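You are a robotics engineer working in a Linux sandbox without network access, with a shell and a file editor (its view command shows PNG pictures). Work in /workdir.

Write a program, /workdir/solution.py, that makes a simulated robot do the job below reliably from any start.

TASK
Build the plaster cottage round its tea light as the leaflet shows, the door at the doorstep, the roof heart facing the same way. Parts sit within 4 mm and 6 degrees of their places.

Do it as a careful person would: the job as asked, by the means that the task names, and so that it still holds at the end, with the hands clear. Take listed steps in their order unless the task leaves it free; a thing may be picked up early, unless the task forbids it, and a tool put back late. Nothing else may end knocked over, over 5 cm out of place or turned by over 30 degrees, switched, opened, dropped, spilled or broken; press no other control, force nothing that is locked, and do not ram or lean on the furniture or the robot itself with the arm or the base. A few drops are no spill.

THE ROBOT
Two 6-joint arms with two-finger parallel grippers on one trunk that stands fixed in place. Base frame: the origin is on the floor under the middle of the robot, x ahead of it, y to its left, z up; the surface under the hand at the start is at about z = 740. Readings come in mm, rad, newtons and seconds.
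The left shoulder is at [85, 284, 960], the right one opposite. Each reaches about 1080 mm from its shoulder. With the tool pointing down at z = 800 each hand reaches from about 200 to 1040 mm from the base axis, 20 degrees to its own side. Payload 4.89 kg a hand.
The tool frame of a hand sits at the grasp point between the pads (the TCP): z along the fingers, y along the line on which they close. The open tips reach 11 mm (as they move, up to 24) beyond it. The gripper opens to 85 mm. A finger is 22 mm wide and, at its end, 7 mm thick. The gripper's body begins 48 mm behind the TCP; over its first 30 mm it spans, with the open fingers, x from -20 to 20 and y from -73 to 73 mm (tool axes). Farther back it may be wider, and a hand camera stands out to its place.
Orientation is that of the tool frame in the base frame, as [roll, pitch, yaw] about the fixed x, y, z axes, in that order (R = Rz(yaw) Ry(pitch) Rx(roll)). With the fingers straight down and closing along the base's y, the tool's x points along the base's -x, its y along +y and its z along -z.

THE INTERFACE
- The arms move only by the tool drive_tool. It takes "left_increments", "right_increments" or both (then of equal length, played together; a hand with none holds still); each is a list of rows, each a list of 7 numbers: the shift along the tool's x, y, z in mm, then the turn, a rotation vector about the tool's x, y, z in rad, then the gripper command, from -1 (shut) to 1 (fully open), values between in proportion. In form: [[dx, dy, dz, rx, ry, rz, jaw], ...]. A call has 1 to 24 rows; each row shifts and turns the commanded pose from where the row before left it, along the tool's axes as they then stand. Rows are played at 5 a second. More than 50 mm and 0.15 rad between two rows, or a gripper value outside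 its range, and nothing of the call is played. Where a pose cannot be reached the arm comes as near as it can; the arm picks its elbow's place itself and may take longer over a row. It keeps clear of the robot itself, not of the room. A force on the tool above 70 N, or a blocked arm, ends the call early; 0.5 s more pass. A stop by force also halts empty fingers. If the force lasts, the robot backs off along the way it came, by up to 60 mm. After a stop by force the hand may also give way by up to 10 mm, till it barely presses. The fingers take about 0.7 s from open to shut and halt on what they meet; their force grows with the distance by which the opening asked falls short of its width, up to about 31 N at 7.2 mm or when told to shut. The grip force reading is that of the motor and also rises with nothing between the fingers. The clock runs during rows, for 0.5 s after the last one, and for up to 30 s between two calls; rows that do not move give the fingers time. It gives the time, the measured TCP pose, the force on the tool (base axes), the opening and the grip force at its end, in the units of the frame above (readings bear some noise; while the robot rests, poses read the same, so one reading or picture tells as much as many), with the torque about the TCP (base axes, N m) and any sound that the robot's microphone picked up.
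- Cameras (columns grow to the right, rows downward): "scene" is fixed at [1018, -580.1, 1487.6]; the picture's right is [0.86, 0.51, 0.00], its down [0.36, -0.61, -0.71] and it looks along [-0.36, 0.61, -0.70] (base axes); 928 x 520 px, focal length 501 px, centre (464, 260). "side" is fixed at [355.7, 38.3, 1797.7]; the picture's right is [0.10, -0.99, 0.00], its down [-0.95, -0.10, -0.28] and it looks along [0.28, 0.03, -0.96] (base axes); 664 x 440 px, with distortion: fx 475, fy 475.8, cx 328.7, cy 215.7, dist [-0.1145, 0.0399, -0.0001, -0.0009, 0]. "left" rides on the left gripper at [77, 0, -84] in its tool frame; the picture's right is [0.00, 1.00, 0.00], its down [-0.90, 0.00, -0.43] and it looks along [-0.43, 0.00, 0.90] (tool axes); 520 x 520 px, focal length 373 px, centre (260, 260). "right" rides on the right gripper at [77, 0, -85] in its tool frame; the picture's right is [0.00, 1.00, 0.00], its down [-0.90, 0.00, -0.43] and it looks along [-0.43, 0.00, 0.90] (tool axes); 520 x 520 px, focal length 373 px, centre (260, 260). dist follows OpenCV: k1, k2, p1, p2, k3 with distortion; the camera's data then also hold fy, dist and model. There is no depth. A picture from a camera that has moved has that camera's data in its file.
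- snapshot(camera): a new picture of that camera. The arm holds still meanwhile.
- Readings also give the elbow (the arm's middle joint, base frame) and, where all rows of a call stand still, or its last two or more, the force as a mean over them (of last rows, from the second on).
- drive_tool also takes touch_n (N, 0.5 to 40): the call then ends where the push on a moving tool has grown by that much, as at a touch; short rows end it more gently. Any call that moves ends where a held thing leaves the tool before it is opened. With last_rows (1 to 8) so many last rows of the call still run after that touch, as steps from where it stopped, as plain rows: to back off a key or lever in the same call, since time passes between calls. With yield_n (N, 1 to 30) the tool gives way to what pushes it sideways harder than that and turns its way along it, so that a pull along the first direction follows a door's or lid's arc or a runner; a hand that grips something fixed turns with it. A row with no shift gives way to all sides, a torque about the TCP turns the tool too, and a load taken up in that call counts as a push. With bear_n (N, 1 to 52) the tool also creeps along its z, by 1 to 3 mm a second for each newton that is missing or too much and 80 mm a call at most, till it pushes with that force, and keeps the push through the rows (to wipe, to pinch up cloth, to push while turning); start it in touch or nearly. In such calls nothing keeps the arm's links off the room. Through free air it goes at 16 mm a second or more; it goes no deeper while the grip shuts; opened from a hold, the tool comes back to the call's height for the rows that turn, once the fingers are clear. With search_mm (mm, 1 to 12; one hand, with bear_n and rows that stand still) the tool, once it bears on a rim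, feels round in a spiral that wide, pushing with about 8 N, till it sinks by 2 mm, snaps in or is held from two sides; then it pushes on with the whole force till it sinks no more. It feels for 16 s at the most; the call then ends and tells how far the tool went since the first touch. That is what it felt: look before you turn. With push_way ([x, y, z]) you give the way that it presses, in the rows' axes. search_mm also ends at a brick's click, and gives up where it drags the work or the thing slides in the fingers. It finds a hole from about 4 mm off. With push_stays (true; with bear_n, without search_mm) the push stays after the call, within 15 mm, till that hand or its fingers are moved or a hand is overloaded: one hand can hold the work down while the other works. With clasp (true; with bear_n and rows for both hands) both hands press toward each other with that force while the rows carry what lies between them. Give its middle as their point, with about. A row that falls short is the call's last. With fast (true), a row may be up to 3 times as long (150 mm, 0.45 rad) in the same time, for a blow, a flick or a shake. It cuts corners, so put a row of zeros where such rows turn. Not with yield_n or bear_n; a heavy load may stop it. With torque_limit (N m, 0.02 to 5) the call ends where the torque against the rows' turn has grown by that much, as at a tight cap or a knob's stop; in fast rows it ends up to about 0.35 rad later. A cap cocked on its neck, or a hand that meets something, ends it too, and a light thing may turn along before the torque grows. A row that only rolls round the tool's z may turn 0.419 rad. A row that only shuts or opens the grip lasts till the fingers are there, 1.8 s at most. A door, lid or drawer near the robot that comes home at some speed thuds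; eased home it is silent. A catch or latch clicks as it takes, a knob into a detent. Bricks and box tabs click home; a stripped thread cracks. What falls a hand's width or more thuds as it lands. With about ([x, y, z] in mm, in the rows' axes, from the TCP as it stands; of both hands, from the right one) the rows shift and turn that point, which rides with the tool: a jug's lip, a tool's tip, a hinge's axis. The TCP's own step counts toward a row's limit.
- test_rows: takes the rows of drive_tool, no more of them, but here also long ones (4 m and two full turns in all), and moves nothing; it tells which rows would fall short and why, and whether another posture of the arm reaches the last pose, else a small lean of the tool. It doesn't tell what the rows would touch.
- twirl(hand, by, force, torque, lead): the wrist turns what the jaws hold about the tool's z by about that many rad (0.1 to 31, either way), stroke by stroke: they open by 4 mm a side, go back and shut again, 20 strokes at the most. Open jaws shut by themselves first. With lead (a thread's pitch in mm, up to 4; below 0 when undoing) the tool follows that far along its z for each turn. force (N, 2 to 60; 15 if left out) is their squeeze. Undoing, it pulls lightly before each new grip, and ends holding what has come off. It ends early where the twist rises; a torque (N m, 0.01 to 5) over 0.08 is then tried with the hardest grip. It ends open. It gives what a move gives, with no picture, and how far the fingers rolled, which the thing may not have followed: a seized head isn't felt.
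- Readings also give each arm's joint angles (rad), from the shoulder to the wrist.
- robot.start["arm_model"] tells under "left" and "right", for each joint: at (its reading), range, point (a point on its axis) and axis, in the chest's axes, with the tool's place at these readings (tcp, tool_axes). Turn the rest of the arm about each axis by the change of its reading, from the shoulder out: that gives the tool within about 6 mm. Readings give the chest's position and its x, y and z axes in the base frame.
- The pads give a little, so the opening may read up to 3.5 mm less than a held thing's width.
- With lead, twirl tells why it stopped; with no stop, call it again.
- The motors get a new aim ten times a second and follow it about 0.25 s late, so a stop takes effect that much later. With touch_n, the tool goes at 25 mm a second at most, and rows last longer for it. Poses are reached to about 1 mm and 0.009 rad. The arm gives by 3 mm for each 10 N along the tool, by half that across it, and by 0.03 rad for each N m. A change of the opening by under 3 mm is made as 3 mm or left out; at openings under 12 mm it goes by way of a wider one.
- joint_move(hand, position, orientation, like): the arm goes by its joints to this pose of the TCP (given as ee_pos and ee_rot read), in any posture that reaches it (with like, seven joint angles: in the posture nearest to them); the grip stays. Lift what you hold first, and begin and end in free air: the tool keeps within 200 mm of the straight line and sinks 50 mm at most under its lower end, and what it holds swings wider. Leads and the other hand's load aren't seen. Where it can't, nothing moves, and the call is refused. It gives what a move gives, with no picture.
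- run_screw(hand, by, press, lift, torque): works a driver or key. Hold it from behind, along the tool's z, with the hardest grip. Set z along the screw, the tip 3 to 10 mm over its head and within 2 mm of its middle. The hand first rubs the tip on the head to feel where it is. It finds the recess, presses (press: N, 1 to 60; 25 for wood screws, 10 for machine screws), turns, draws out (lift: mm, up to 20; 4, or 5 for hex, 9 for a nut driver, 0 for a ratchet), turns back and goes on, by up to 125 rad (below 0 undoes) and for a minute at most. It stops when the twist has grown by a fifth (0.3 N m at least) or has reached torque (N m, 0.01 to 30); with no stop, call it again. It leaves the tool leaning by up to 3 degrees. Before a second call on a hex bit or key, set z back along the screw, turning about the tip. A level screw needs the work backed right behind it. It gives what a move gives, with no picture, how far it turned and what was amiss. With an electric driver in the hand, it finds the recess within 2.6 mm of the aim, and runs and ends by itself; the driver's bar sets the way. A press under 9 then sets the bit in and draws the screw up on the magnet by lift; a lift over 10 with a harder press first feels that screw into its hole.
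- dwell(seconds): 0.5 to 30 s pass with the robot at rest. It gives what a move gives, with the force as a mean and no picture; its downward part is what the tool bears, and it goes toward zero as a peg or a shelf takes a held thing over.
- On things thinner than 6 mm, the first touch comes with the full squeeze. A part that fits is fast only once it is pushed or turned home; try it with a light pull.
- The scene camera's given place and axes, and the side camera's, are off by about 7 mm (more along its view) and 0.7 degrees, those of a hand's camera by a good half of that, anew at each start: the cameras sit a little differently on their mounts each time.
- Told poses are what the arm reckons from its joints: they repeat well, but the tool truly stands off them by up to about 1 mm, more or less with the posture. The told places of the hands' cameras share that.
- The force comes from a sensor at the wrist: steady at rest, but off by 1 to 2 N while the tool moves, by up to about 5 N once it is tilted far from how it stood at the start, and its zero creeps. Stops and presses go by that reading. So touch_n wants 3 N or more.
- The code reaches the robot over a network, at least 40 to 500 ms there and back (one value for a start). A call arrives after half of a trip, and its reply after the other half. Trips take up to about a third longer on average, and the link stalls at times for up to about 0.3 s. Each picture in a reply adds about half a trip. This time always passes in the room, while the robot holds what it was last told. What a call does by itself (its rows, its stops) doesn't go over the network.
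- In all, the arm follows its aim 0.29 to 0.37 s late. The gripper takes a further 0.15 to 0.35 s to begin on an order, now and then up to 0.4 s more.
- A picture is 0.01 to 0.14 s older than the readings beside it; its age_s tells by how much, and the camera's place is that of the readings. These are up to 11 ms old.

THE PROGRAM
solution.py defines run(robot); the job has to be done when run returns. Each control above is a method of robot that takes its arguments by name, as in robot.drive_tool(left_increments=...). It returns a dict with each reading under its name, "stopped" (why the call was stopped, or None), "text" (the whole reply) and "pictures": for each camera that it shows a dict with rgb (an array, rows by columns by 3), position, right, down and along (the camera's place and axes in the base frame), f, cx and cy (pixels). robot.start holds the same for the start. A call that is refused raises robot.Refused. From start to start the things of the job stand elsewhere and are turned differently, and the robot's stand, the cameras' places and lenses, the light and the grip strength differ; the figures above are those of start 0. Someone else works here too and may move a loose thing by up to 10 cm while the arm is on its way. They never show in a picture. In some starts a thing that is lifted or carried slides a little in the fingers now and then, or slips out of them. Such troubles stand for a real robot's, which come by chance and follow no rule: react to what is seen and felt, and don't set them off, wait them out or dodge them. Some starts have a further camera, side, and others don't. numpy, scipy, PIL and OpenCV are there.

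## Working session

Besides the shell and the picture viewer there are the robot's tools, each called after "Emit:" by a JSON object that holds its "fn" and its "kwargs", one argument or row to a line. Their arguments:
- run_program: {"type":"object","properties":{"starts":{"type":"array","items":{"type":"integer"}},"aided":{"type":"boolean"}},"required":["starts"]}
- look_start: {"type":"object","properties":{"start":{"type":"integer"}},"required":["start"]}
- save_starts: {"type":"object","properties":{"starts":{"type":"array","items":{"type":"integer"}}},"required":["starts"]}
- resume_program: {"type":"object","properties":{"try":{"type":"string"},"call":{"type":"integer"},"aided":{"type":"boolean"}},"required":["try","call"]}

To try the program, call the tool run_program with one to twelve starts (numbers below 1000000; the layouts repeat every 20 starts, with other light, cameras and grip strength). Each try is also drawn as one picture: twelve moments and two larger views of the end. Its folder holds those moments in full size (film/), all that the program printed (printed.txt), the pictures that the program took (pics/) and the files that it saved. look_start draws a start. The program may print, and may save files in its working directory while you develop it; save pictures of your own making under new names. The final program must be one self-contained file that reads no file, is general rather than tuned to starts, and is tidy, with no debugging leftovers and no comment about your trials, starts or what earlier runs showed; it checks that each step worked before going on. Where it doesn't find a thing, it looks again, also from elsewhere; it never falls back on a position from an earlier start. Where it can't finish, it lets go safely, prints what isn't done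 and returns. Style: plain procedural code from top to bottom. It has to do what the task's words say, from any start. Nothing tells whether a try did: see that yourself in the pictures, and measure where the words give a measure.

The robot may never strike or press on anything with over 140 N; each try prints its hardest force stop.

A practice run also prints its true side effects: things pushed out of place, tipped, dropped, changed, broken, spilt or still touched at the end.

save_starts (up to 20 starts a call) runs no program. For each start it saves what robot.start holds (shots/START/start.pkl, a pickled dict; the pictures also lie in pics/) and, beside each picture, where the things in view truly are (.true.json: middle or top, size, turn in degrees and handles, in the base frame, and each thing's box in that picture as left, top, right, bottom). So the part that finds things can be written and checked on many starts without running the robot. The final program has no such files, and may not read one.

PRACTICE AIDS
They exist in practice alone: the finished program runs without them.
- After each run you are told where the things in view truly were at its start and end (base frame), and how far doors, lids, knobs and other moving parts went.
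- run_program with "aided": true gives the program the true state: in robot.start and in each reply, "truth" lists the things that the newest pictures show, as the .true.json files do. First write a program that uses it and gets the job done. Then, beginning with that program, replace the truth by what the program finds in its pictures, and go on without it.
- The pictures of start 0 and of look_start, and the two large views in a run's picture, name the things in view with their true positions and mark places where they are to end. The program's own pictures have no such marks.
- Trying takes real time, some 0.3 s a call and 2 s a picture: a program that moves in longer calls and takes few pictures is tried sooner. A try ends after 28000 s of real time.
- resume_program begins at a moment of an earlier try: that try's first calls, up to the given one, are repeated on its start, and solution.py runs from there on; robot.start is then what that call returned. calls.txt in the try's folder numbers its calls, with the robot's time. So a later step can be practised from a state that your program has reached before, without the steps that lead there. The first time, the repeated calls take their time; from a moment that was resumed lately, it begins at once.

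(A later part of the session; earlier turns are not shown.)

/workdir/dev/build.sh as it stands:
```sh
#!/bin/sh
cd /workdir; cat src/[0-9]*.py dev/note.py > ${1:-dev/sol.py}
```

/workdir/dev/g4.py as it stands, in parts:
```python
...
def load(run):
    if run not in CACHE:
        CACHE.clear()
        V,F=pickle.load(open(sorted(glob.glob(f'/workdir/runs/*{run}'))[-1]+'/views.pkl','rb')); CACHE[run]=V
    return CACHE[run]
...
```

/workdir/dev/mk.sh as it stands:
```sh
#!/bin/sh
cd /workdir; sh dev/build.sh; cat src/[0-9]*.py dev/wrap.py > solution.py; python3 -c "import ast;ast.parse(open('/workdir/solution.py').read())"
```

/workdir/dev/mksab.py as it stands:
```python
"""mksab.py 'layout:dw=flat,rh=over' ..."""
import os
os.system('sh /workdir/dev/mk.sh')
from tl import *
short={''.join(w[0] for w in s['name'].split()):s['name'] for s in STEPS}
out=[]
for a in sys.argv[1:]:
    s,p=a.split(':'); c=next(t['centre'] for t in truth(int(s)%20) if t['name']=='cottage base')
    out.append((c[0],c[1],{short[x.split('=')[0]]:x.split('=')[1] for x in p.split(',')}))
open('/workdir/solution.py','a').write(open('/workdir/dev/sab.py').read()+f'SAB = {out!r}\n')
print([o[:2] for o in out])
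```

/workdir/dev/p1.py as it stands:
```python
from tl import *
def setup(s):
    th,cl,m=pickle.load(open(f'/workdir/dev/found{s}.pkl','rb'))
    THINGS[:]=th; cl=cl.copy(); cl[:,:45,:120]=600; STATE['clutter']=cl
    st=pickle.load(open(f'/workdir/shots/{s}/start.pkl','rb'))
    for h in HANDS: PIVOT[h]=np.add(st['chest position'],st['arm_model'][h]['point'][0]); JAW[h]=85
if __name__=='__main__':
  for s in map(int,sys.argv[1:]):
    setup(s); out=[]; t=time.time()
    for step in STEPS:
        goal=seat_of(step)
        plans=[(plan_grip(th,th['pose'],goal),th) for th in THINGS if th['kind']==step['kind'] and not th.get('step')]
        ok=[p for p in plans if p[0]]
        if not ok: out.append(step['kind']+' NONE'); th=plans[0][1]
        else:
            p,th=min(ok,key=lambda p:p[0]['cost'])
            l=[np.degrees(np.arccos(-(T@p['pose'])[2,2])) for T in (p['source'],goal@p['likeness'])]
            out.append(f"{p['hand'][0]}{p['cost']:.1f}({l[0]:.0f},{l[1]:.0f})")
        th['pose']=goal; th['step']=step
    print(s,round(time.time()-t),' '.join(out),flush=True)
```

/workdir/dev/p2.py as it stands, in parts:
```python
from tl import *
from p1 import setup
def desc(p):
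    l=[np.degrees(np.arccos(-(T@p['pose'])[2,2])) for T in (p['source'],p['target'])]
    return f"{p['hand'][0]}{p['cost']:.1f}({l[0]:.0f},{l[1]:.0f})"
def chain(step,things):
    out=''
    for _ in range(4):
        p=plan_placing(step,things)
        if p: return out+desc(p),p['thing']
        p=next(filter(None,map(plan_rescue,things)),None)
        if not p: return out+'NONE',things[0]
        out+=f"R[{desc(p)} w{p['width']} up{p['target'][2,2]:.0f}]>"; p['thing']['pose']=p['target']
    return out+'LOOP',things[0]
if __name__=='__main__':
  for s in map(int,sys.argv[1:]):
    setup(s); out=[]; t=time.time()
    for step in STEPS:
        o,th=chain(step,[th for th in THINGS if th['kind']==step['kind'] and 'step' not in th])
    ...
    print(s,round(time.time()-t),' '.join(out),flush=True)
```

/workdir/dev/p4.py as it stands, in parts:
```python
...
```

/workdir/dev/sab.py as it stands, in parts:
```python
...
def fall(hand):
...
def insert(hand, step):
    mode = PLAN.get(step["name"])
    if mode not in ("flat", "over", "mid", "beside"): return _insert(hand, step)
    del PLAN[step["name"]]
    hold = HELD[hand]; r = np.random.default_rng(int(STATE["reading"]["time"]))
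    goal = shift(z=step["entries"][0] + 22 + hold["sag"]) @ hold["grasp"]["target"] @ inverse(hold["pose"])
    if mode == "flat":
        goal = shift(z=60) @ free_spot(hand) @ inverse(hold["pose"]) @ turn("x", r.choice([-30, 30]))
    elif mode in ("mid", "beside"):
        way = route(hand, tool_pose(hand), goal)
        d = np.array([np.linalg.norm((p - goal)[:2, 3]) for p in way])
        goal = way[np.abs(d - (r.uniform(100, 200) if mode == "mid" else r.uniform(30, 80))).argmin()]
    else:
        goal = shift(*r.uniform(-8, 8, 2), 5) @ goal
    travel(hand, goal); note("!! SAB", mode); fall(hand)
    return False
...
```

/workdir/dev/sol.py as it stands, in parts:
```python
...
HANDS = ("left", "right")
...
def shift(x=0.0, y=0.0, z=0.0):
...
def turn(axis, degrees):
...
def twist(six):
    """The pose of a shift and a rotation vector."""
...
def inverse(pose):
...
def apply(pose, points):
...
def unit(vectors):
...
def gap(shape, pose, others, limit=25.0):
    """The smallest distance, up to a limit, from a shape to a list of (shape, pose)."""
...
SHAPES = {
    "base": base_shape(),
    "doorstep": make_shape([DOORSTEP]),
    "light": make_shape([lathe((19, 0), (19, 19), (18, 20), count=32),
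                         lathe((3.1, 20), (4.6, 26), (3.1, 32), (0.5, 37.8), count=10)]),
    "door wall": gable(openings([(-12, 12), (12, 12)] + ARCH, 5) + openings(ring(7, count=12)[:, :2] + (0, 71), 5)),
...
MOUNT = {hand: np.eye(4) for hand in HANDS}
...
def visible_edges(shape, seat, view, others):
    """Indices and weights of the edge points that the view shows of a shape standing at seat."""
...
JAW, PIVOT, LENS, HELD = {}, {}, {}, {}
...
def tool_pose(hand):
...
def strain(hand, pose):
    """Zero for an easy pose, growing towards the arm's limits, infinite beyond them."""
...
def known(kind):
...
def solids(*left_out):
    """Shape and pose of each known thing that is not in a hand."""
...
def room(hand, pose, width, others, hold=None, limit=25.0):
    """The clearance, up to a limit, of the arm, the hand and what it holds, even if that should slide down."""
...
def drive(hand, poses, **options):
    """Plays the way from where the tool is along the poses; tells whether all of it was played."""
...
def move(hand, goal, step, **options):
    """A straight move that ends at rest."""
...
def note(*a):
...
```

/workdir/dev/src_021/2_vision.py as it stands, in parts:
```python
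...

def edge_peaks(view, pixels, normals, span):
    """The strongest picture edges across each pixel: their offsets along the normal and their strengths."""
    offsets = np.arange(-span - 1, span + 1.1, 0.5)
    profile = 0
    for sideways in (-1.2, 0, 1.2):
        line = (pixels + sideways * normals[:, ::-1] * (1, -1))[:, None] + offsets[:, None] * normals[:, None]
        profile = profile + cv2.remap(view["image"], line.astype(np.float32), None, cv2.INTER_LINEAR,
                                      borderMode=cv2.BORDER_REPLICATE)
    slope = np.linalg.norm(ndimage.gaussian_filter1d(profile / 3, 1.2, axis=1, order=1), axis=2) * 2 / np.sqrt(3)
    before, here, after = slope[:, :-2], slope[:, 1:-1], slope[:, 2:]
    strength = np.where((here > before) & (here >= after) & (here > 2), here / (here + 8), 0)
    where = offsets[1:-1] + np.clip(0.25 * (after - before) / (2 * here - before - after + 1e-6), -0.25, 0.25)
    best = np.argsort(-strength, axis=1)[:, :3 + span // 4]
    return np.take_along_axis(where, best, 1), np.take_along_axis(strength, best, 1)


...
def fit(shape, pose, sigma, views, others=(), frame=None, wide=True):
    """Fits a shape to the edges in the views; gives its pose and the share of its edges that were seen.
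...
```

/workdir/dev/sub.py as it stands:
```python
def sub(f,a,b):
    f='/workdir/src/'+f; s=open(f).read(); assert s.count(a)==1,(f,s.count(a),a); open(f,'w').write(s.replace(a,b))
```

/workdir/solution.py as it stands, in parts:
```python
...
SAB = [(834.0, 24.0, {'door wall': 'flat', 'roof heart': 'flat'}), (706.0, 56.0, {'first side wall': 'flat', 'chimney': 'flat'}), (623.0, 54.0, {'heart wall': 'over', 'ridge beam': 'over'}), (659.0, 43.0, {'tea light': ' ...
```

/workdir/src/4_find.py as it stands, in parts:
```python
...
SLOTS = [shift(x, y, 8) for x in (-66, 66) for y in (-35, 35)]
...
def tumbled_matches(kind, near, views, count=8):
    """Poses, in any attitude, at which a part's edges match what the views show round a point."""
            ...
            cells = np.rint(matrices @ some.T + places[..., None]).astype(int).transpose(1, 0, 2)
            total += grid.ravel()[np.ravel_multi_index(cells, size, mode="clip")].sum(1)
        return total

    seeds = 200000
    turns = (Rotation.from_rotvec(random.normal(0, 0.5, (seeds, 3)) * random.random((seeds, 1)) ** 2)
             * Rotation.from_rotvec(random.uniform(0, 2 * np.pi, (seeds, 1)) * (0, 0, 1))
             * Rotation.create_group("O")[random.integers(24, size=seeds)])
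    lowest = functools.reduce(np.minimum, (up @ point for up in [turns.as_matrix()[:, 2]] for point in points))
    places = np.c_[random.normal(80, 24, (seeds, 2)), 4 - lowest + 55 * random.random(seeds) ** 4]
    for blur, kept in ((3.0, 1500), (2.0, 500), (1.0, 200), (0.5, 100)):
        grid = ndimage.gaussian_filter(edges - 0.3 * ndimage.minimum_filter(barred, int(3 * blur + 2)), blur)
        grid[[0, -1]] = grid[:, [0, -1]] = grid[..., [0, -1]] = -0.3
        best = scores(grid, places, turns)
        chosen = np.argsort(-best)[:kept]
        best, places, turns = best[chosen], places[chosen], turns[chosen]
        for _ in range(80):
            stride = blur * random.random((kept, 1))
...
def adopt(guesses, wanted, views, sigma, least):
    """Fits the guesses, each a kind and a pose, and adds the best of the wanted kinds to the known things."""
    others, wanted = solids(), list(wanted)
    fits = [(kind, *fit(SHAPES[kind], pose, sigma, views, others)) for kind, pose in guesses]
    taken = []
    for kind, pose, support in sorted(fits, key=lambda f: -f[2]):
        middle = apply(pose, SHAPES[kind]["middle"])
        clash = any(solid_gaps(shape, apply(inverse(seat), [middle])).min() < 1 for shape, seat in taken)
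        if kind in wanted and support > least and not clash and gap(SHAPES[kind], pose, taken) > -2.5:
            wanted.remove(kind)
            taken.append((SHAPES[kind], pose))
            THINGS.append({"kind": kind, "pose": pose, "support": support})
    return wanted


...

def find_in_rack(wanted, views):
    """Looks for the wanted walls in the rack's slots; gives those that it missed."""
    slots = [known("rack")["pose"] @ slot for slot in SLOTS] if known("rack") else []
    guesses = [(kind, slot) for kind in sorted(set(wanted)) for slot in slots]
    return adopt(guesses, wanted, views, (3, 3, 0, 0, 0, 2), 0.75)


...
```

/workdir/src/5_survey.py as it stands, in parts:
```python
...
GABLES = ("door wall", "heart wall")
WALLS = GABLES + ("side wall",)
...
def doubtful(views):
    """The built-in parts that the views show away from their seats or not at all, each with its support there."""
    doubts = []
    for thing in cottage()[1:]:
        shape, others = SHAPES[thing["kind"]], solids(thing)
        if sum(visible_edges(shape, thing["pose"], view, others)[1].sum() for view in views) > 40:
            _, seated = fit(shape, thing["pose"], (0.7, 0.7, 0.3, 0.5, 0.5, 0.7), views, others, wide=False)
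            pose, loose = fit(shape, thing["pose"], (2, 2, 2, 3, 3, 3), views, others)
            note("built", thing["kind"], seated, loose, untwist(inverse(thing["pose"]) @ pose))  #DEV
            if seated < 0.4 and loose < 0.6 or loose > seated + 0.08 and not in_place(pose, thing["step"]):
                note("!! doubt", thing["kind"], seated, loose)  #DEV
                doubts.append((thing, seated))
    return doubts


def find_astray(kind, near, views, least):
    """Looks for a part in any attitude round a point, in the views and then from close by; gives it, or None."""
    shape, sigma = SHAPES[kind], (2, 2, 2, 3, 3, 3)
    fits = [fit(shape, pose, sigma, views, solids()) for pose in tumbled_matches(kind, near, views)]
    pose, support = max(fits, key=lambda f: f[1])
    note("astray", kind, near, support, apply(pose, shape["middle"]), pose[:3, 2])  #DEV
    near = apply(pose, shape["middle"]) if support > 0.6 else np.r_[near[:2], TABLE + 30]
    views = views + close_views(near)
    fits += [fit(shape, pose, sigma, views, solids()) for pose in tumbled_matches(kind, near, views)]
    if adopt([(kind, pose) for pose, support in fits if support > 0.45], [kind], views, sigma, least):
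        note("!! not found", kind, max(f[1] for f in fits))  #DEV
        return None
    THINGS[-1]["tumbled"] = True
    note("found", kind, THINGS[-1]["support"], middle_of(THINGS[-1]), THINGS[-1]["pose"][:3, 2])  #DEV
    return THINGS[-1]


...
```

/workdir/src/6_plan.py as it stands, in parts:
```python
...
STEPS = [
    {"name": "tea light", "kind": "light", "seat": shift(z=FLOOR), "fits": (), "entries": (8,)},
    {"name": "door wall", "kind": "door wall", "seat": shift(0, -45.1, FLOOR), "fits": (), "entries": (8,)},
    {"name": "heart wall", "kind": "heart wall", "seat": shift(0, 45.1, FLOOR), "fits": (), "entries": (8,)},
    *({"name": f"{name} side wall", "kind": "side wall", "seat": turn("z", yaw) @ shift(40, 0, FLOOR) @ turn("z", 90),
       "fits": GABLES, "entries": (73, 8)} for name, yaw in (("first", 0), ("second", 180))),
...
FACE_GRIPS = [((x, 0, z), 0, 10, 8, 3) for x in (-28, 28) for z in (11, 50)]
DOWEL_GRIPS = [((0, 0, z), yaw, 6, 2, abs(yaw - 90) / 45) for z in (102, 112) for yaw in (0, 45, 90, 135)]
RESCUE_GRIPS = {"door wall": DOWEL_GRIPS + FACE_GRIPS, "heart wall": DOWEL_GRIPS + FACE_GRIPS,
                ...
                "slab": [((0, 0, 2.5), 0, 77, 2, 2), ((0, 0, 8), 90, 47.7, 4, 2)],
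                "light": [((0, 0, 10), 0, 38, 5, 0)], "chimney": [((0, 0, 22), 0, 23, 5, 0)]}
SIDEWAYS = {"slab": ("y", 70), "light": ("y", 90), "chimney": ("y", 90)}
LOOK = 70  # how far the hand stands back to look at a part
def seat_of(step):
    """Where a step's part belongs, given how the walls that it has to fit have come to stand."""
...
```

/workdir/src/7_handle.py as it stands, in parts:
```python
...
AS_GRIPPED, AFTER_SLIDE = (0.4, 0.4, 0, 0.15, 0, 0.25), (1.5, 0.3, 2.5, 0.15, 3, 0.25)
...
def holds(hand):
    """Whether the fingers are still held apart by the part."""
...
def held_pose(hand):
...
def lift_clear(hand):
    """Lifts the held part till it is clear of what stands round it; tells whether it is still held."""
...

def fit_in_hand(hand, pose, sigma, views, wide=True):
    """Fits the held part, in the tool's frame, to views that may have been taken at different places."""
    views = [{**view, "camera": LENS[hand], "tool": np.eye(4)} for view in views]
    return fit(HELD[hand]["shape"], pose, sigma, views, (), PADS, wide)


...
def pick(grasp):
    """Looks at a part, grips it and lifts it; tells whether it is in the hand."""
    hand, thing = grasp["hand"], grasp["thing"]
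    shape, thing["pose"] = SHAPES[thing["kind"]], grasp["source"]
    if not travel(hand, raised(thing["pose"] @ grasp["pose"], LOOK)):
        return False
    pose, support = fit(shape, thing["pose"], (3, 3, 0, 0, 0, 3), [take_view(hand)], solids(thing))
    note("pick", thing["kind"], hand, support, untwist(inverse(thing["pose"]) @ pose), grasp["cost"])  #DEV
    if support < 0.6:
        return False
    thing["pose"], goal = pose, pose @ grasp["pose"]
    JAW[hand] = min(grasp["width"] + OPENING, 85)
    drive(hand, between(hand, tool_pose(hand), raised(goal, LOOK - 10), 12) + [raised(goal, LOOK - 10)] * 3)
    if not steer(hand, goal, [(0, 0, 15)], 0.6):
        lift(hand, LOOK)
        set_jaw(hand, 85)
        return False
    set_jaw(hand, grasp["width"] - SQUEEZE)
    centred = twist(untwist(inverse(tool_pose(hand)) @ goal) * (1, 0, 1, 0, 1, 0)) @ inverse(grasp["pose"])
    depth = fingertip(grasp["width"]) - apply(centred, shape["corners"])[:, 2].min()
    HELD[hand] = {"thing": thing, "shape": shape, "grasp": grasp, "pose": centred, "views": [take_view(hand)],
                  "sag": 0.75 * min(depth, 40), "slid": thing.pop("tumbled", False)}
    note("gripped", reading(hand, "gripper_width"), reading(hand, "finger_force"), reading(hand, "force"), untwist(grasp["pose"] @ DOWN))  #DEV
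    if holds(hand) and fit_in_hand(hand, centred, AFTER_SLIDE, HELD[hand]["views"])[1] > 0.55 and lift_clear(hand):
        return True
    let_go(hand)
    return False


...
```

View /workdir/dev/m.png

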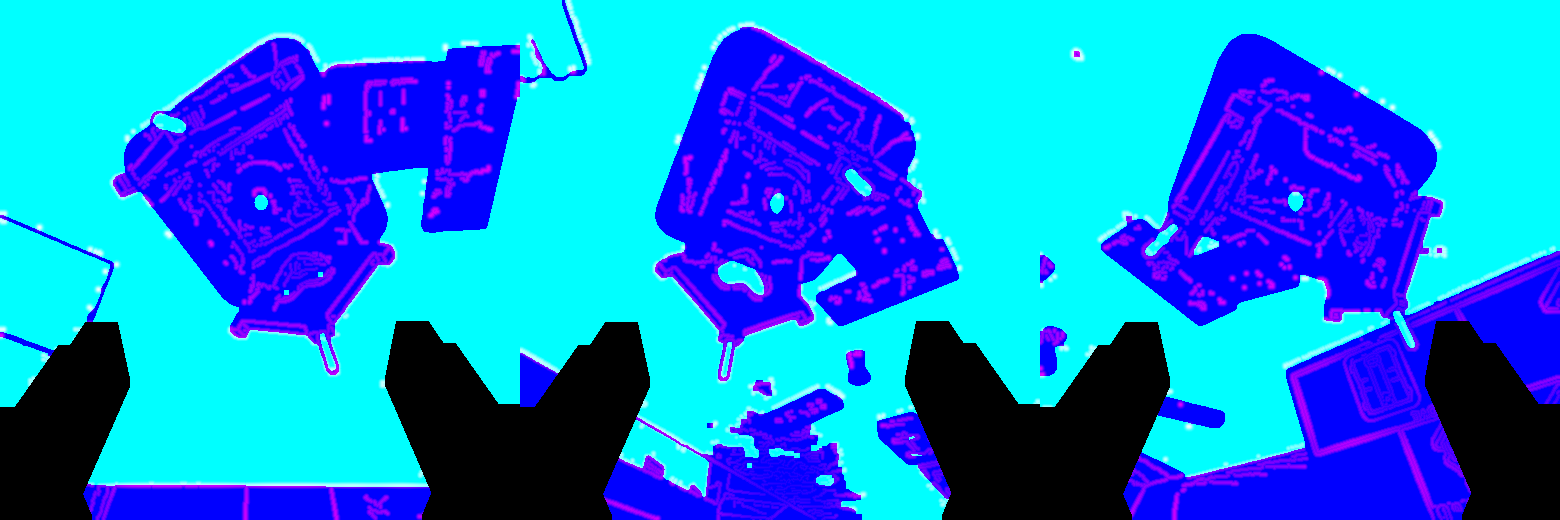

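```bash
cd /workdir/dev; cat > g7.py <<'E'
from g4 import *
import collections
out=collections.defaultdict(list)
def seen(k,p,views,others): return sum(visible_edges(SHAPES[k],p,v,others)[1].sum() for v in views)
for run in ['024_start5','024_start7','024_start9','024_start18','024_start24','024_start25','024_start29','024_start38','025_start40','025_start42','025_start43','025_start46']:
    V=load(run); n=next(i for i,v in enumerate(V) if len(v['things'])>8)
    views=[v for v in V[:n] if v['tool'][2,3]>1090]
    for h in HANDS: MOUNT[h]=V[n]['mount'] if V[n]['hand']==h else next(v for v in V[n:]+V[::-1] if v['hand']==h)['mount']
    T=[(k,p) for k,p,s in V[n]['things']]
    for k,p in T:
        o=[(SHAPES[a],b) for a,b in T if b is not p]
        out[k].append((int(seen(k,p,views,o)),round(float(gap(SHAPES[k],p,o)),1)))
for k in out: print(k,len(SHAPES[k]['points']),min(a for a,b in out[k]),min(b for a,b in out[k]))
V=load('025_start46'); T=[(k,p) for k,p,s in V[57]['things']]
for k,p in T:
    if k=='heart wall': o=[(SHAPES[a],b) for a,b in T if b is not p]; print('false',p[:3,3],seen(k,p,V[41:53],o),gap(SHAPES[k],p,o))
E
OMP_NUM_THREADS=1 python3 g7.py
```

```text
base 752 2126 10.9
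leaflet 536 216 20.3
rack 624 1060 -0.0
side wall 404 326 0.0
heart wall 596 532 0.0
door wall 624 604 0.0
slab 425 621 17.7
light 484 359 25.0
heart 574 345 20.3
beam 364 595 24.2
chimney 552 263 25.0
mould 196 387 25.0
false [1074.75  434.13  740.  ] 2.7189364991346303 -7.3384729438701015
```

```bash
cd /workdir/dev; cat > /tmp/e.py <<'E'
from sub import sub
sub('4_find.py','''    lowest = functools.reduce(np.minimum, (up @ point for up in [turns.as_matrix()[:, 2]] for point in points))
''','''    lowest = (points[ConvexHull(points).vertices] @ turns.as_matrix()[:, 2].T).min(0)
''')
sub('2_vision.py','''def edge_peaks(''','''def in_sight(shape, seat, views, others):
    """Whether the views show enough of a shape's edges to judge by."""
    return sum(visible_edges(shape, seat, view, others)[1].sum() for view in views) > 40


def edge_peaks(''')
sub('5_survey.py','''        if sum(visible_edges(shape, thing["pose"], view, others)[1].sum() for view in views) > 40:''','''        if in_sight(shape, thing["pose"], views, others):''')
sub('4_find.py','''        if kind in wanted and support > least and not clash and gap(SHAPES[kind], pose, taken) > -2.5:
''','''        if (kind in wanted and support > least and not clash and gap(SHAPES[kind], pose, taken) > -2.5
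                and in_sight(SHAPES[kind], pose, views, others)):
''')
sub('4_find.py','''def find_in_rack(wanted, views):
    """Looks for the wanted walls in the rack's slots; gives those that it missed."""
    slots = [known("rack")["pose"] @ slot for slot in SLOTS] if known("rack") else []
    guesses = [(kind, slot) for kind in sorted(set(wanted)) for slot in slots]
''','''def rack_slots():
    return [known("rack")["pose"] @ slot for slot in SLOTS] if known("rack") else []


def find_in_rack(wanted, views):
    """Looks for the wanted walls in the rack's slots; gives those that it missed."""
    guesses = [(kind, slot) for kind in sorted(set(wanted)) for slot in rack_slots()]
''')
sub('5_survey.py','''    fits = [fit(shape, pose, sigma, views, solids()) for pose in tumbled_matches(kind, near, views)]
    pose, support = max(fits, key=lambda f: f[1])
''','''    grooves = rack_slots() + [seat_of(step) for step in STEPS if step["kind"] == kind] if kind in WALLS else []
    leaning = [groove @ turn("x", lean) for groove in grooves for lean in (-12, 12)]
    fits = [fit(shape, pose, sigma, views, solids()) for pose in leaning + tumbled_matches(kind, near, views)]
    pose, support = max(fits, key=lambda f: f[1])
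''')
sub('6_plan.py','DOWEL_GRIPS = [((0, 0, z), yaw, 6, 2,','DOWEL_GRIPS = [((0, 0, z), yaw, 4, 2,')
sub('7_handle.py','''def fit_in_hand(''','''def tip_up(hand):
    """Stands a lying wall up over its foot, as far as there is room, so that it does not hang from the fingers."""
    wall, corners = held_pose(hand), HELD[hand]["shape"]["corners"]
    foot = apply(wall, corners[corners[:, 2] < 1])
    pivot, axis = shift(*foot[foot[:, 2].argmin()]), unit(np.cross(wall[:3, 2], (0, 0, 1)))
    way = (pivot @ twist(np.r_[0, 0, 0, angle * axis]) @ inverse(pivot) @ tool_pose(hand)
           for angle in np.linspace(0, np.degrees(np.arccos(wall[2, 2])), 48))
    drive(hand, list(itertools.takewhile(
        lambda pose: strain(hand, pose) < np.inf and room(hand, pose, JAW[hand], solids(), limit=1) > 0, way)), touch_n=6)


def fit_in_hand(''')
sub('7_handle.py','''    if holds(hand) and fit_in_hand(hand, centred, AFTER_SLIDE, HELD[hand]["views"])[1] > 0.55 and lift_clear(hand):
        return True
''','''    if holds(hand) and fit_in_hand(hand, centred, AFTER_SLIDE, HELD[hand]["views"])[1] > 0.55:
        if thing["kind"] in GABLES and pose[2, 2] < 0.5:
            tip_up(hand)
        if lift_clear(hand):
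            return True
''')
E
python3 - < /tmp/e.py; sh build.sh; cat p3.py; cat sab.py | head -5 >/dev/null; OMP_NUM_THREADS=1 timeout 500 python3 p4.py 1 v | cut -c1-900
```

```text
from p2 import *
import warnings; warnings.simplefilter('ignore')
def stable(kind):
    sh=SHAPES[kind]; r=np.random.default_rng(0); lo,hi=sh['corners'].min(0),sh['corners'].max(0)
    p=r.uniform(lo,hi,(20000,3)); com=p[solid_gaps(sh,p).min(1)<0].mean(0)
    H=ConvexHull(sh['corners']); out=[]
    for e in np.unique(H.equations.round(3),axis=0):
        n=unit(e[:3]); on=sh['corners'][sh['corners']@n>(sh['corners']@n).max()-0.05]
        R=Rotation.align_vectors([[0,0,-1]],[n])[0].as_matrix(); q=(on@R.T)[:,:2]; c=(R@com)[:2]
        try: h=ConvexHull(q)
        except Exception: continue
        m=-(h.equations[:,:2]@c+h.equations[:,2]).max(); hgt=(sh['corners']@n).max()-com@n
        if m/hgt>0.1 and not any(abs(n[2]-o[0][2])<0.05 and (kind in('light','chimney') or np.allclose(abs(n),abs(o[0]),atol=.1)) for o in out):
            T=np.eye(4); T[:3,:3]=R; out.append((n,T))
    return out
if __name__=='__main__':
  r=np.random.default_rng(int(sys.argv[1]))
  for k in map(int,sys.argv[2:]):
    step=STEPS[k]; kind=step['kind']
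    for n,T in stable(kind):
        res=[]; t=time.time()
        for rep in range(3):
            setup(r.integers(20))
            for st in STEPS[:k]:
                th=next(th for th in THINGS if th['kind']==st['kind'] and 'step' not in th); th['pose']=seat_of(st); th['step']=st
            th=next(th for th in THINGS if th['kind']==kind and 'step' not in th)
            while True:
                p=turn('z',r.uniform(0,360))@T@shift(*-SHAPES[kind]['middle']); p=shift(r.uniform(480,800),r.uniform(-300,300),TABLE-apply(p,SHAPES[kind]['corners'])[:,2].min())@p
                if gap(SHAPES[kind],p,solids(th))>5 and clutter_gap(apply(p,SHAPES[kind]['corners']))>15: break
            th['pose']=p; res.append(chain(step,[th])[0])
        print(kind,n.round(2),round(time.time()-t),' | '.join(res),flush=True)
door wall [-0. -1.  0.] R[r15.5(45,45) w4 up1]>l1.2(9,9) | R[r15.4(45,45) w4 up1]>l1.2(9,9) | R[r15.4(36,54) w4 up1]>l1.2(9,9) | R[r15.5(45,45) w4 up1]>l1.2(9,9) | R[r15.5(45,45) w4 up1]>l1.2(9,9) | R[r15.3(45,45) w4 up1]>l1.2(9,9)
```

```bash
cd /workdir/dev; sed -n '/def chain/,/^if __name/p' p2.py; OMP_NUM_THREADS=1 timeout 550 python3 p4.py 8 v | cut -c1-700
```

```text
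def chain(step,things):
    out=''
    for _ in range(4):
        p=plan_placing(step,things)
        if p: return out+desc(p),p['thing']
        p=next(filter(None,map(plan_rescue,things)),None)
        if not p: return out+'NONE',things[0]
        out+=f"R[{desc(p)} w{p['width']} up{p['target'][2,2]:.0f}]>"; p['thing']['pose']=p['target']
    return out+'LOOP',things[0]
if __name__=='__main__':
heart [-0.99 -0.   -0.16] R[r5.5(45,36) w12 up1]>r0.6(0,nan) | R[r5.6(36,45) w12 up1]>r0.6(0,nan) | R[r5.6(45,36) w12 up1]>r0.6(0,nan) | R[r5.5(45,36) w12 up1]>r0.6(0,nan) | R[r5.5(45,36) w12 up1]>r0.6(0,nan) | R[r5.7(36,45) w12 up1]>r0.6(0,nan)
heart [ 0.   -0.99  0.12] R[r5.6(2,9) w35.8 up0]>R[r11.7(45,45) w35.8 up1]>l0.8(0,nan) | R[r5.5(2,9) w35.8 up0]>R[r11.7(45,45) w35.8 up1]>l0.8(0,nan) | R[r5.4(2,9) w35.8 up0]>R[r11.7(45,45) w35.8 up1]>l0.8(0,nan) | R[r5.6(2,9) w35.8 up0]>R[r11.7(45,45) w35.8 up1]>l0.8(0,nan) | R[r5.5(2,9) w35.8 up0]>R[r11.7(45,45) w35.8 up1]>l0.8(0,nan) | R[r5.4(2,9) w35.8 up0]>R[r11.7(45,45) w35.8 up1]>l0.8(0,nan)
heart [-0. -0.  1.] NONE | NONE | NONE | NONE | NONE | NONE
```

```bash
cd /workdir/dev; cat > /tmp/e.py <<'E'
from sub import sub
sub('6_plan.py','''                "light": [((0, 0, 10), 0, 38, 5, 0)], "chimney": [((0, 0, 22), 0, 23, 5, 0)]}''','''                "light": [((0, 0, 10), 0, 38, 5, 0)], "chimney": [((0, 0, 22), 0, 23, 5, 0)],
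                "heart": [((0, 0, 38), 90, 35.8, 2, 2)]}''')
sub('6_plan.py','''SIDEWAYS = {"slab": ("y", 70), ''','''SIDEWAYS = {"slab": ("y", 70), "heart": ("x", 97), ''')
E
python3 - < /tmp/e.py; sh build.sh; OMP_NUM_THREADS=1 timeout 550 python3 p4.py 8 v | cut -c1-400 | sed -n 2p;  OMP_NUM_THREADS=1 timeout 550 python3 p4.py 5 v | cut -c1-330
```

```text
heart [ 0.   -0.99  0.12] R[r12.4(43,54) w35.8 up1]>l0.8(0,nan) | R[r12.3(43,54) w35.8 up1]>l0.8(0,nan) | R[r12.2(43,54) w35.8 up1]>l0.8(0,nan) | R[r12.3(43,54) w35.8 up1]>l0.8(0,nan) | R[r12.3(43,54) w35.8 up1]>l0.8(0,nan) | R[r12.2(43,54) w35.8 up1]>l0.8(0,nan)
slab [-1. -0. -0.] R[r9.1(54,36) w22 up1]>r2.3(9,26) | R[r9.2(54,36) w22 up1]>r2.3(9,26) | R[r9.2(54,36) w22 up1]>r2.2(9,26) | R[r9.1(54,36) w22 up1]>r2.2(9,26) | R[r9.1(54,36) w22 up1]>r2.2(9,26) | R[r9.3(54,36) w22 up1]>r2.2(9,26)
slab [-0.48 -0.    0.88] NONE | NONE | NONE | NONE | NONE | NONE
slab [ 0.71 -0.    0.71] NONE | NONE | NONE | NONE | NONE | NONE
```

```bash
cd /workdir/dev; python3 - <<'E'
s=open('sab.py').read()
s=s.replace('if mode not in ("flat", "over", "mid", "beside"):','if mode not in ("flat", "over", "mid", "beside", "early", "lift"):')
s=s.replace('''    elif mode in ("mid", "beside"):''','''    elif mode in ("early", "lift"):
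        goal = shift(*r.uniform(-1, 1, 2) * (15 if mode == "early" else 1.5), r.uniform(0, 15)) @ tool_pose(hand) @ twist([0, 0, 0, *r.uniform(-1, 1, 3) * (12 if mode == "early" else 2)])
        move(hand, goal, 8); note("!! SAB", mode); fall(hand); return False
    elif mode in ("mid", "beside"):''')
open('sab.py','w').write(s)
E
python3 mksab.py 60:dw=flat,rh=early 61:hw=early,c=early 62:dw=early,frs=early,rh=flat 63:fsw=early,rb=early,rh=lift 64:dw=tip,ssw=over 65:hw=flat,ssw=early 66:hw=lift,tl=early,c=lift 68:dw=lift,fsw=lift,srs=lift,rh=over
```

```text
[(834.0, 24.0), (706.0, 56.0), (623.0, 54.0), (659.0, 43.0), (663.0, 58.0), (719.0, 97.0), (769.0, 147.0), (626.0, 25.0)]
```

Emit:
{"fn": "run_program", "kwargs": {
  "starts": [60,61,62,63,64,65,66,68],
  "aided": true
}}

```text
start 60: the program ran to its end; ended at 2219 s after 841 calls; force stops 0; side effects: none; picture: runs/026_start60/film.png
truly, at the start (base frame, mm): cottage base middle [834.0, 24.0, 752.0], turned 2.0 degrees; battery tea light middle [884.0, -121.0, 759.0], turned -161.0 degrees; cottage heart wall middle [788.0, 371.0, 810.0], turned -91.0 degrees; cottage door wall middle [787.0, 239.0, 810.0], turned -91.0 degrees; cottage side wall middle [718.0, 372.0, 780.0], turned -91.0 degrees; cottage side wall middle [717.0, 240.0, 780.0], turned -91.0 degrees; cottage roof slab middle [576.0, 33.0, 754.0], turned -171.0 degrees; cottage roof slab middle [634.0, -122.0, 754.0], turned 98.0 degrees; cottage ridge beam middle [707.0, -200.0, 746.0], turned -104.0 degrees; cottage chimney middle [737.0, -273.0, 756.0], turned -17.0 degrees; cottage roof heart middle [994.0, -234.0, 764.0], turned 175.0 degrees; wall rack middle [752.0, 306.0, 749.0], turned -91.0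 degrees; pink mould half middle [669.0, -417.0, 750.0], turned -87.0 degrees; blue mould half middle [769.0, -417.0, 749.0], turned -87.0 degrees
truly, at the end (base frame, mm): cottage base middle [834.0, 24.0, 752.0], turned 2.0 degrees; battery tea light middle [834.0, 24.0, 771.0], turned -143.0 degrees; cottage heart wall middle [832.0, 69.0, 814.0], turned -177.0 degrees; cottage door wall middle [835.0, -22.0, 814.0], turned 2.0 degrees; cottage side wall middle [874.0, 25.0, 784.0], turned 93.0 degrees; cottage side wall middle [794.0, 22.0, 784.0], turned -88.0 degrees; cottage roof slab middle [799.0, 22.0, 838.0], turned -178.0 degrees; cottage roof slab middle [868.0, 25.0, 838.0], turned 2.0 degrees; cottage ridge beam middle [833.0, 24.0, 858.0], turned -177.0 degrees; cottage chimney middle [737.0, -273.0, 756.0], turned -17.0 degrees; cottage roof heart middle [1037.0, -198.0, 749.0], turned 120.0 degrees
Not done: roof heart, chimney

start 61: the program ran to its end; ended at 1053 s after 394 calls; force stops 0; side effects: none; picture: runs/026_start61/film.png
truly, at the start (base frame, mm): cottage base middle [706.0, 56.0, 752.0], turned -80.0 degrees; battery tea light middle [844.0, -92.0, 759.0], turned 114.0 degrees; cottage heart wall middle [715.0, 384.0, 810.0], turned -115.0 degrees; cottage door wall middle [659.0, 264.0, 810.0], turned -115.0 degrees; cottage side wall middle [652.0, 413.0, 780.0], turned -115.0 degrees; cottage side wall middle [596.0, 294.0, 780.0], turned -115.0 degrees; cottage roof slab middle [676.0, -71.0, 754.0], turned -92.0 degrees; cottage roof slab middle [528.0, -179.0, 754.0], turned 109.0 degrees; cottage ridge beam middle [692.0, -220.0, 746.0], turned -98.0 degrees; cottage chimney middle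 [556.0, 4.0, 756.0], turned 8.0 degrees; cottage roof heart middle [850.0, -174.0, 764.0], turned -95.0 degrees; wall rack middle [655.0, 339.0, 749.0], turned -115.0 degrees; pink mould half middle [619.0, -417.0, 750.0], turned -87.0 degrees; blue mould half middle [719.0, -417.0, 749.0], turned -87.0 degrees
truly, at the end (base frame, mm): cottage base middle [706.0, 56.0, 752.0], turned -80.0 degrees; battery tea light middle [705.0, 56.0, 771.0], turned 126.0 degrees; cottage heart wall middle [645.0, 308.0, 763.0], turned -56.0 degrees; cottage door wall middle [661.0, 48.0, 814.0], turned 100.0 degrees; cottage side wall middle [652.0, 413.0, 780.0], turned -115.0 degrees; cottage side wall middle [595.0, 294.0, 780.0], turned -115.0 degrees; cottage roof slab middle [676.0, -71.0, 754.0], turned -92.0 degrees; cottage roof slab middle [528.0, -179.0, 754.0], turned 109.0 degrees; cottage ridge beam middle [692.0, -220.0, 746.0], turned -98.0 degrees; cottage chimney middle [556.0, 4.0, 756.0], turned 8.0 degrees; cottage roof heart middle [850.0, -174.0, 764.0], turned -95.0 degrees; pink mould half middle [619.0, -417.0, 750.0], turned -87.0 degrees
Not done: heart wall, first side wall, second side wall, first roof slab, second roof slab, ridge beam, roof heart, chimney

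start 62: the program ran to its end; ended at 1661 s after 662 calls; force stops 0; side effects: none; picture: runs/026_start62/film.png
truly, at the start (base frame, mm): cottage base middle [623.0, 54.0, 752.0], turned -93.0 degrees; battery tea light middle [804.0, -1.0, 759.0], turned 8.0 degrees; cottage heart wall middle [717.0, 372.0, 810.0], turned -81.0 degrees; cottage door wall middle [738.0, 242.0, 810.0], turned -81.0 degrees; cottage side wall middle [648.0, 360.0, 780.0], turned -81.0 degrees; cottage side wall middle [669.0, 230.0, 780.0], turned -81.0 degrees; cottage roof slab middle [777.0, -80.0, 754.0], turned 99.0 degrees; cottage roof slab middle [832.0, -296.0, 754.0], turned -110.0 degrees; cottage ridge beam middle [615.0, -103.0, 746.0], turned 53.0 degrees; cottage chimney middle [665.0, -264.0, 756.0], turned 150.0 degrees; cottage roof heart middle [725.0, -204.0, 764.0], turned 39.0 degrees; wall rack middle [693.0, 301.0, 749.0], turned -81.0 degrees; pink mould half middle [619.0, -417.0, 750.0], turned -87.0 degrees; blue mould half middle [719.0, -417.0, 749.0], turned -87.0 degrees
truly, at the end (base frame, mm): cottage base middle [623.0, 54.0, 752.0], turned -93.0 degrees; battery tea light middle [623.0, 54.0, 771.0], turned 5.0 degrees; cottage heart wall middle [669.0, 53.0, 814.0], turned -93.0 degrees; cottage door wall middle [578.0, 56.0, 814.0], turned 87.0 degrees; cottage side wall middle [626.0, 94.0, 784.0], turned -3.0 degrees; cottage side wall middle [621.0, 15.0, 784.0], turned -3.0 degrees; cottage roof slab middle [622.0, 20.0, 838.0], turned -92.0 degrees; cottage roof slab middle [625.0, 88.0, 838.0], turned 88.0 degrees; cottage ridge beam middle [623.0, 54.0, 858.0], turned 87.0 degrees; cottage chimney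 middle [668.0, 53.0, 880.0], turned -174.0 degrees; cottage roof heart middle [579.0, 56.0, 888.0], turned -93.0 degrees; pink mould half middle [619.0, -417.0, 750.0], turned -87.0 degrees
The cottage is built.

start 63: the program ran to its end; ended at 1962 s after 835 calls; force stops 0; side effects: none; picture: runs/026_start63/film.png
truly, at the start (base frame, mm): cottage base middle [659.0, 43.0, 752.0], turned -86.0 degrees; battery tea light middle [797.0, 47.0, 759.0], turned -176.0 degrees; cottage heart wall middle [675.0, 390.0, 810.0], turned -106.0 degrees; cottage door wall middle [639.0, 263.0, 810.0], turned -106.0 degrees; cottage side wall middle [607.0, 408.0, 780.0], turned -106.0 degrees; cottage side wall middle [572.0, 281.0, 780.0], turned -106.0 degrees; cottage roof slab middle [596.0, -81.0, 754.0], turned -96.0 degrees; cottage roof slab middle [665.0, -212.0, 754.0], turned 96.0 degrees; cottage ridge beam middle [789.0, -138.0, 746.0], turned -29.0 degrees; cottage chimney middle [487.0, -244.0, 756.0], turned 111.0 degrees; cottage roof heart middle [799.0, -294.0, 764.0], turned -36.0 degrees; wall rack middle [623.0, 336.0, 749.0], turned -106.0 degrees; pink mould half middle [619.0, -417.0, 750.0], turned -87.0 degrees
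truly, at the end (base frame, mm): cottage base middle [659.0, 43.0, 752.0], turned -86.0 degrees; battery tea light middle [658.0, 44.0, 771.0], turned 167.0 degrees; cottage heart wall middle [703.0, 47.0, 814.0], turned 94.0 degrees; cottage door wall middle [614.0, 41.0, 814.0], turned 94.0 degrees; cottage side wall middle [661.0, 3.0, 784.0], turned -177.0 degrees; cottage roof slab middle [661.0, 10.0, 838.0], turned -86.0 degrees; cottage roof slab middle [656.0, 78.0, 838.0], turned 94.0 degrees; cottage ridge beam middle [658.0, 44.0, 858.0], turned -86.0 degrees; cottage chimney middle [487.0, -246.0, 756.0], turned 113.0 degrees; cottage roof heart middle [615.0, 41.0, 888.0], turned -86.0 degrees; pink mould half middle [619.0, -417.0, 750.0], turned -87.0 degrees; wall rack middle [623.0, 336.0, 749.0], turned -105.0 degrees
Not done: chimney

start 64: the program ran to its end; ended at 1769 s after 724 calls; force stops 0; side effects: none; picture: runs/026_start64/film.png
truly, at the start (base frame, mm): cottage base middle [663.0, 58.0, 752.0], turned 122.0 degrees; battery tea light middle [774.0, -187.0, 759.0], turned -163.0 degrees; cottage heart wall middle [671.0, 366.0, 810.0], turned -117.0 degrees; cottage door wall middle [611.0, 249.0, 810.0], turned -117.0 degrees; cottage side wall middle [609.0, 398.0, 780.0], turned -117.0 degrees; cottage side wall middle [548.0, 281.0, 780.0], turned -117.0 degrees; cottage roof slab middle [508.0, -264.0, 754.0], turned 103.0 degrees; cottage roof slab middle [696.0, -89.0, 754.0], turned 93.0 degrees; cottage ridge beam middle [888.0, -254.0, 746.0], turned -59.0 degrees; cottage chimney middle [626.0, -186.0, 756.0], turned -157.0 degrees; cottage roof heart middle [699.0, -264.0, 764.0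], turned 47.0 degrees; wall rack middle [610.0, 324.0, 749.0], turned -117.0 degrees; pink mould half middle [619.0, -417.0, 750.0], turned -87.0 degrees; blue mould half middle [719.0, -417.0, 749.0], turned -87.0 degrees; cottage leaflet middle [953.0, 138.0, 873.0], turned -83.0 degrees
truly, at the end (base frame, mm): cottage base middle [484.0, -17.0, 752.0], turned 151.0 degrees; battery tea light middle [483.0, -17.0, 771.0], turned -118.0 degrees; cottage heart wall middle [461.0, -56.0, 814.0], turned 151.0 degrees; cottage door wall middle [506.0, 23.0, 814.0], turned 151.0 degrees; cottage side wall middle [449.0, 3.0, 784.0], turned 61.0 degrees; cottage side wall middle [519.0, -37.0, 784.0], turned -119.0 degrees; cottage roof slab middle [454.0, 0.0, 838.0], turned 151.0 degrees; cottage roof slab middle [513.0, -34.0, 838.0], turned -29.0 degrees; cottage ridge beam middle [484.0, -16.0, 858.0], turned -29.0 degrees; cottage chimney middle [461.0, -56.0, 880.0], turned -141.0 degrees; cottage roof heart middle [505.0, 23.0, 888.0], turned -29.0 degrees; pink mould half middle [619.0, -417.0, 750.0], turned -87.0 degrees; wall rack middle [610.0, 324.0, 749.0], turned -117.0 degrees
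The cottage is built.

start 65: the program ran to its end; ended at 1752 s after 614 calls; force stops 0; side effects: none; picture: runs/026_start65/film.png
truly, at the start (base frame, mm): cottage base middle [719.0, 97.0, 752.0], turned -90.0 degrees; battery tea light middle [865.0, 120.0, 759.0], turned -168.0 degrees; cottage heart wall middle [695.0, 396.0, 810.0], turned -83.0 degrees; cottage door wall middle [712.0, 266.0, 810.0], turned -83.0 degrees; cottage side wall middle [626.0, 387.0, 780.0], turned -83.0 degrees; cottage side wall middle [643.0, 257.0, 780.0], turned -83.0 degrees; cottage roof slab middle [806.0, -36.0, 754.0], turned -101.0 degrees; cottage roof slab middle [605.0, -125.0, 754.0], turned -95.0 degrees; cottage ridge beam middle [730.0, -161.0, 746.0], turned 21.0 degrees; cottage chimney middle [717.0, -257.0, 756.0], turned 80.0 degrees; cottage roof heart middle [869.0, -112.0, 764.0], turned 158.0 degrees; blue mould half middle [769.0, -367.0, 749.0], turned -87.0 degrees; pink mould half middle [669.0, -367.0, 750.0], turned -87.0 degrees; wall rack middle [669.0, 327.0, 749.0], turned -83.0 degrees; clamp base middle [694.0, -573.0, 774.0], turned -90.0 degrees; clamp bar middle [824.0, -573.0, 756.0], turned -90.0 degrees
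truly, at the end (base frame, mm): cottage base middle [719.0, 98.0, 752.0], turned -90.0 degrees; battery tea light middle [718.0, 98.0, 771.0], turned -168.0 degrees; cottage heart wall middle [765.0, 97.0, 814.0], turned -90.0 degrees; cottage door wall middle [674.0, 97.0, 814.0], turned -90.0 degrees; cottage side wall middle [719.0, 138.0, 784.0], turned 180.0 degrees; cottage side wall middle [719.0, 57.0, 784.0], turned 0.0 degrees; cottage roof slab middle [719.0, 131.0, 838.0], turned 90.0 degrees; cottage roof slab middle [720.0, 63.0, 838.0], turned -90.0 degrees; cottage ridge beam middle [719.0, 97.0, 858.0], turned 90.0 degrees; cottage chimney middle [764.0, 97.0, 880.0], turned 109.0 degrees; cottage roof heart middle [674.0, 97.0, 888.0], turned -90.0 degrees
The cottage is built.

start 66: the program ran to its end; ended at 2778 s after 951 calls; force stops 0; side effects: ct side0 broken; picture: runs/026_start66/film.png
truly, at the start (base frame, mm): cottage base middle [769.0, 147.0, 752.0], turned -90.0 degrees; battery tea light middle [902.0, 106.0, 759.0], turned -145.0 degrees; cottage heart wall middle [775.0, 461.0, 810.0], turned -83.0 degrees; cottage door wall middle [791.0, 330.0, 810.0], turned -83.0 degrees; cottage side wall middle [705.0, 453.0, 780.0], turned -83.0 degrees; cottage side wall middle [722.0, 322.0, 780.0], turned -83.0 degrees; cottage roof slab middle [800.0, -45.0, 754.0], turned -77.0 degrees; cottage roof slab middle [962.0, -154.0, 754.0], turned -9.0 degrees; cottage ridge beam middle [669.0, -148.0, 746.0], turned -171.0 degrees; cottage chimney middle [638.0, 101.0, 756.0], turned 103.0 degrees; cottage roof heart middle [1010.0, -23.0, 764.0], turned 178.0 degrees; wall rack middle [748.0, 392.0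, 749.0], turned -83.0 degrees; pink mould half middle [719.0, -317.0, 750.0], turned -87.0 degrees
truly, at the end (base frame, mm): cottage base middle [769.0, 148.0, 752.0], turned -90.0 degrees; battery tea light middle [769.0, 147.0, 771.0], turned 101.0 degrees; cottage heart wall middle [814.0, 148.0, 814.0], turned 90.0 degrees; cottage door wall middle [724.0, 148.0, 814.0], turned -90.0 degrees; cottage side wall middle [-7700.0, 3499.0, -59968.0], turned -83.0 degrees; cottage side wall middle [769.0, 107.0, 784.0], turned 0.0 degrees; cottage roof slab middle [800.0, -45.0, 754.0], turned -77.0 degrees; cottage roof slab middle [962.0, -154.0, 754.0], turned -9.0 degrees; cottage ridge beam middle [669.0, -148.0, 746.0], turned -171.0 degrees; cottage chimney middle [638.0, 101.0, 756.0], turned 103.0 degrees; cottage roof heart middle [1010.0, -23.0, 764.0], turned 178.0 degrees
Not done: second side wall, first roof slab, second roof slab, ridge beam, roof heart, chimney

start 68: the program ran to its end; ended at 1720 s after 697 calls; force stops 0; side effects: none; picture: runs/026_start68/film.png
truly, at the start (base frame, mm): cottage base middle [626.0, 25.0, 752.0], turned 29.0 degrees; battery tea light middle [765.0, -44.0, 759.0], turned 14.0 degrees; cottage heart wall middle [625.0, 365.0, 810.0], turned -70.0 degrees; cottage door wall middle [670.0, 241.0, 810.0], turned -70.0 degrees; cottage side wall middle [559.0, 342.0, 780.0], turned -70.0 degrees; cottage side wall middle [604.0, 217.0, 780.0], turned -70.0 degrees; cottage roof slab middle [807.0, -153.0, 754.0], turned 97.0 degrees; cottage roof slab middle [638.0, -149.0, 754.0], turned 81.0 degrees; cottage ridge beam middle [657.0, -239.0, 746.0], turned -70.0 degrees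; cottage chimney middle [897.0, -277.0, 756.0], turned -34.0 degrees; cottage roof heart middle [752.0, -264.0, 764.0], turned -100.0 degrees; wall rack middle [614.0, 291.0, 749.0], turned -70.0 degrees; pink mould half middle [619.0, -417.0, 750.0], turned -87.0 degrees; blue mould half middle [719.0, -417.0, 749.0], turned -87.0 degrees
truly, at the end (base frame, mm): cottage base middle [626.0, 25.0, 752.0], turned 29.0 degrees; battery tea light middle [626.0, 24.0, 771.0], turned 28.0 degrees; cottage heart wall middle [604.0, 63.0, 814.0], turned 30.0 degrees; cottage door wall middle [648.0, -14.0, 814.0], turned 29.0 degrees; cottage side wall middle [591.0, 5.0, 784.0], turned -61.0 degrees; cottage side wall middle [661.0, 45.0, 784.0], turned -61.0 degrees; cottage roof slab middle [596.0, 8.0, 838.0], turned -150.0 degrees; cottage roof slab middle [656.0, 41.0, 838.0], turned 30.0 degrees; cottage ridge beam middle [626.0, 25.0, 858.0], turned -150.0 degrees; cottage chimney middle [603.0, 64.0, 880.0], turned -4.0 degrees; cottage roof heart middle [648.0, -13.0, 888.0], turned -150.0 degrees; pink mould half middle [619.0, -417.0, 750.0], turned -87.0 degrees; wall rack middle [614.0, 291.0, 749.0], turned -70.0 degrees
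The cottage is built.
```

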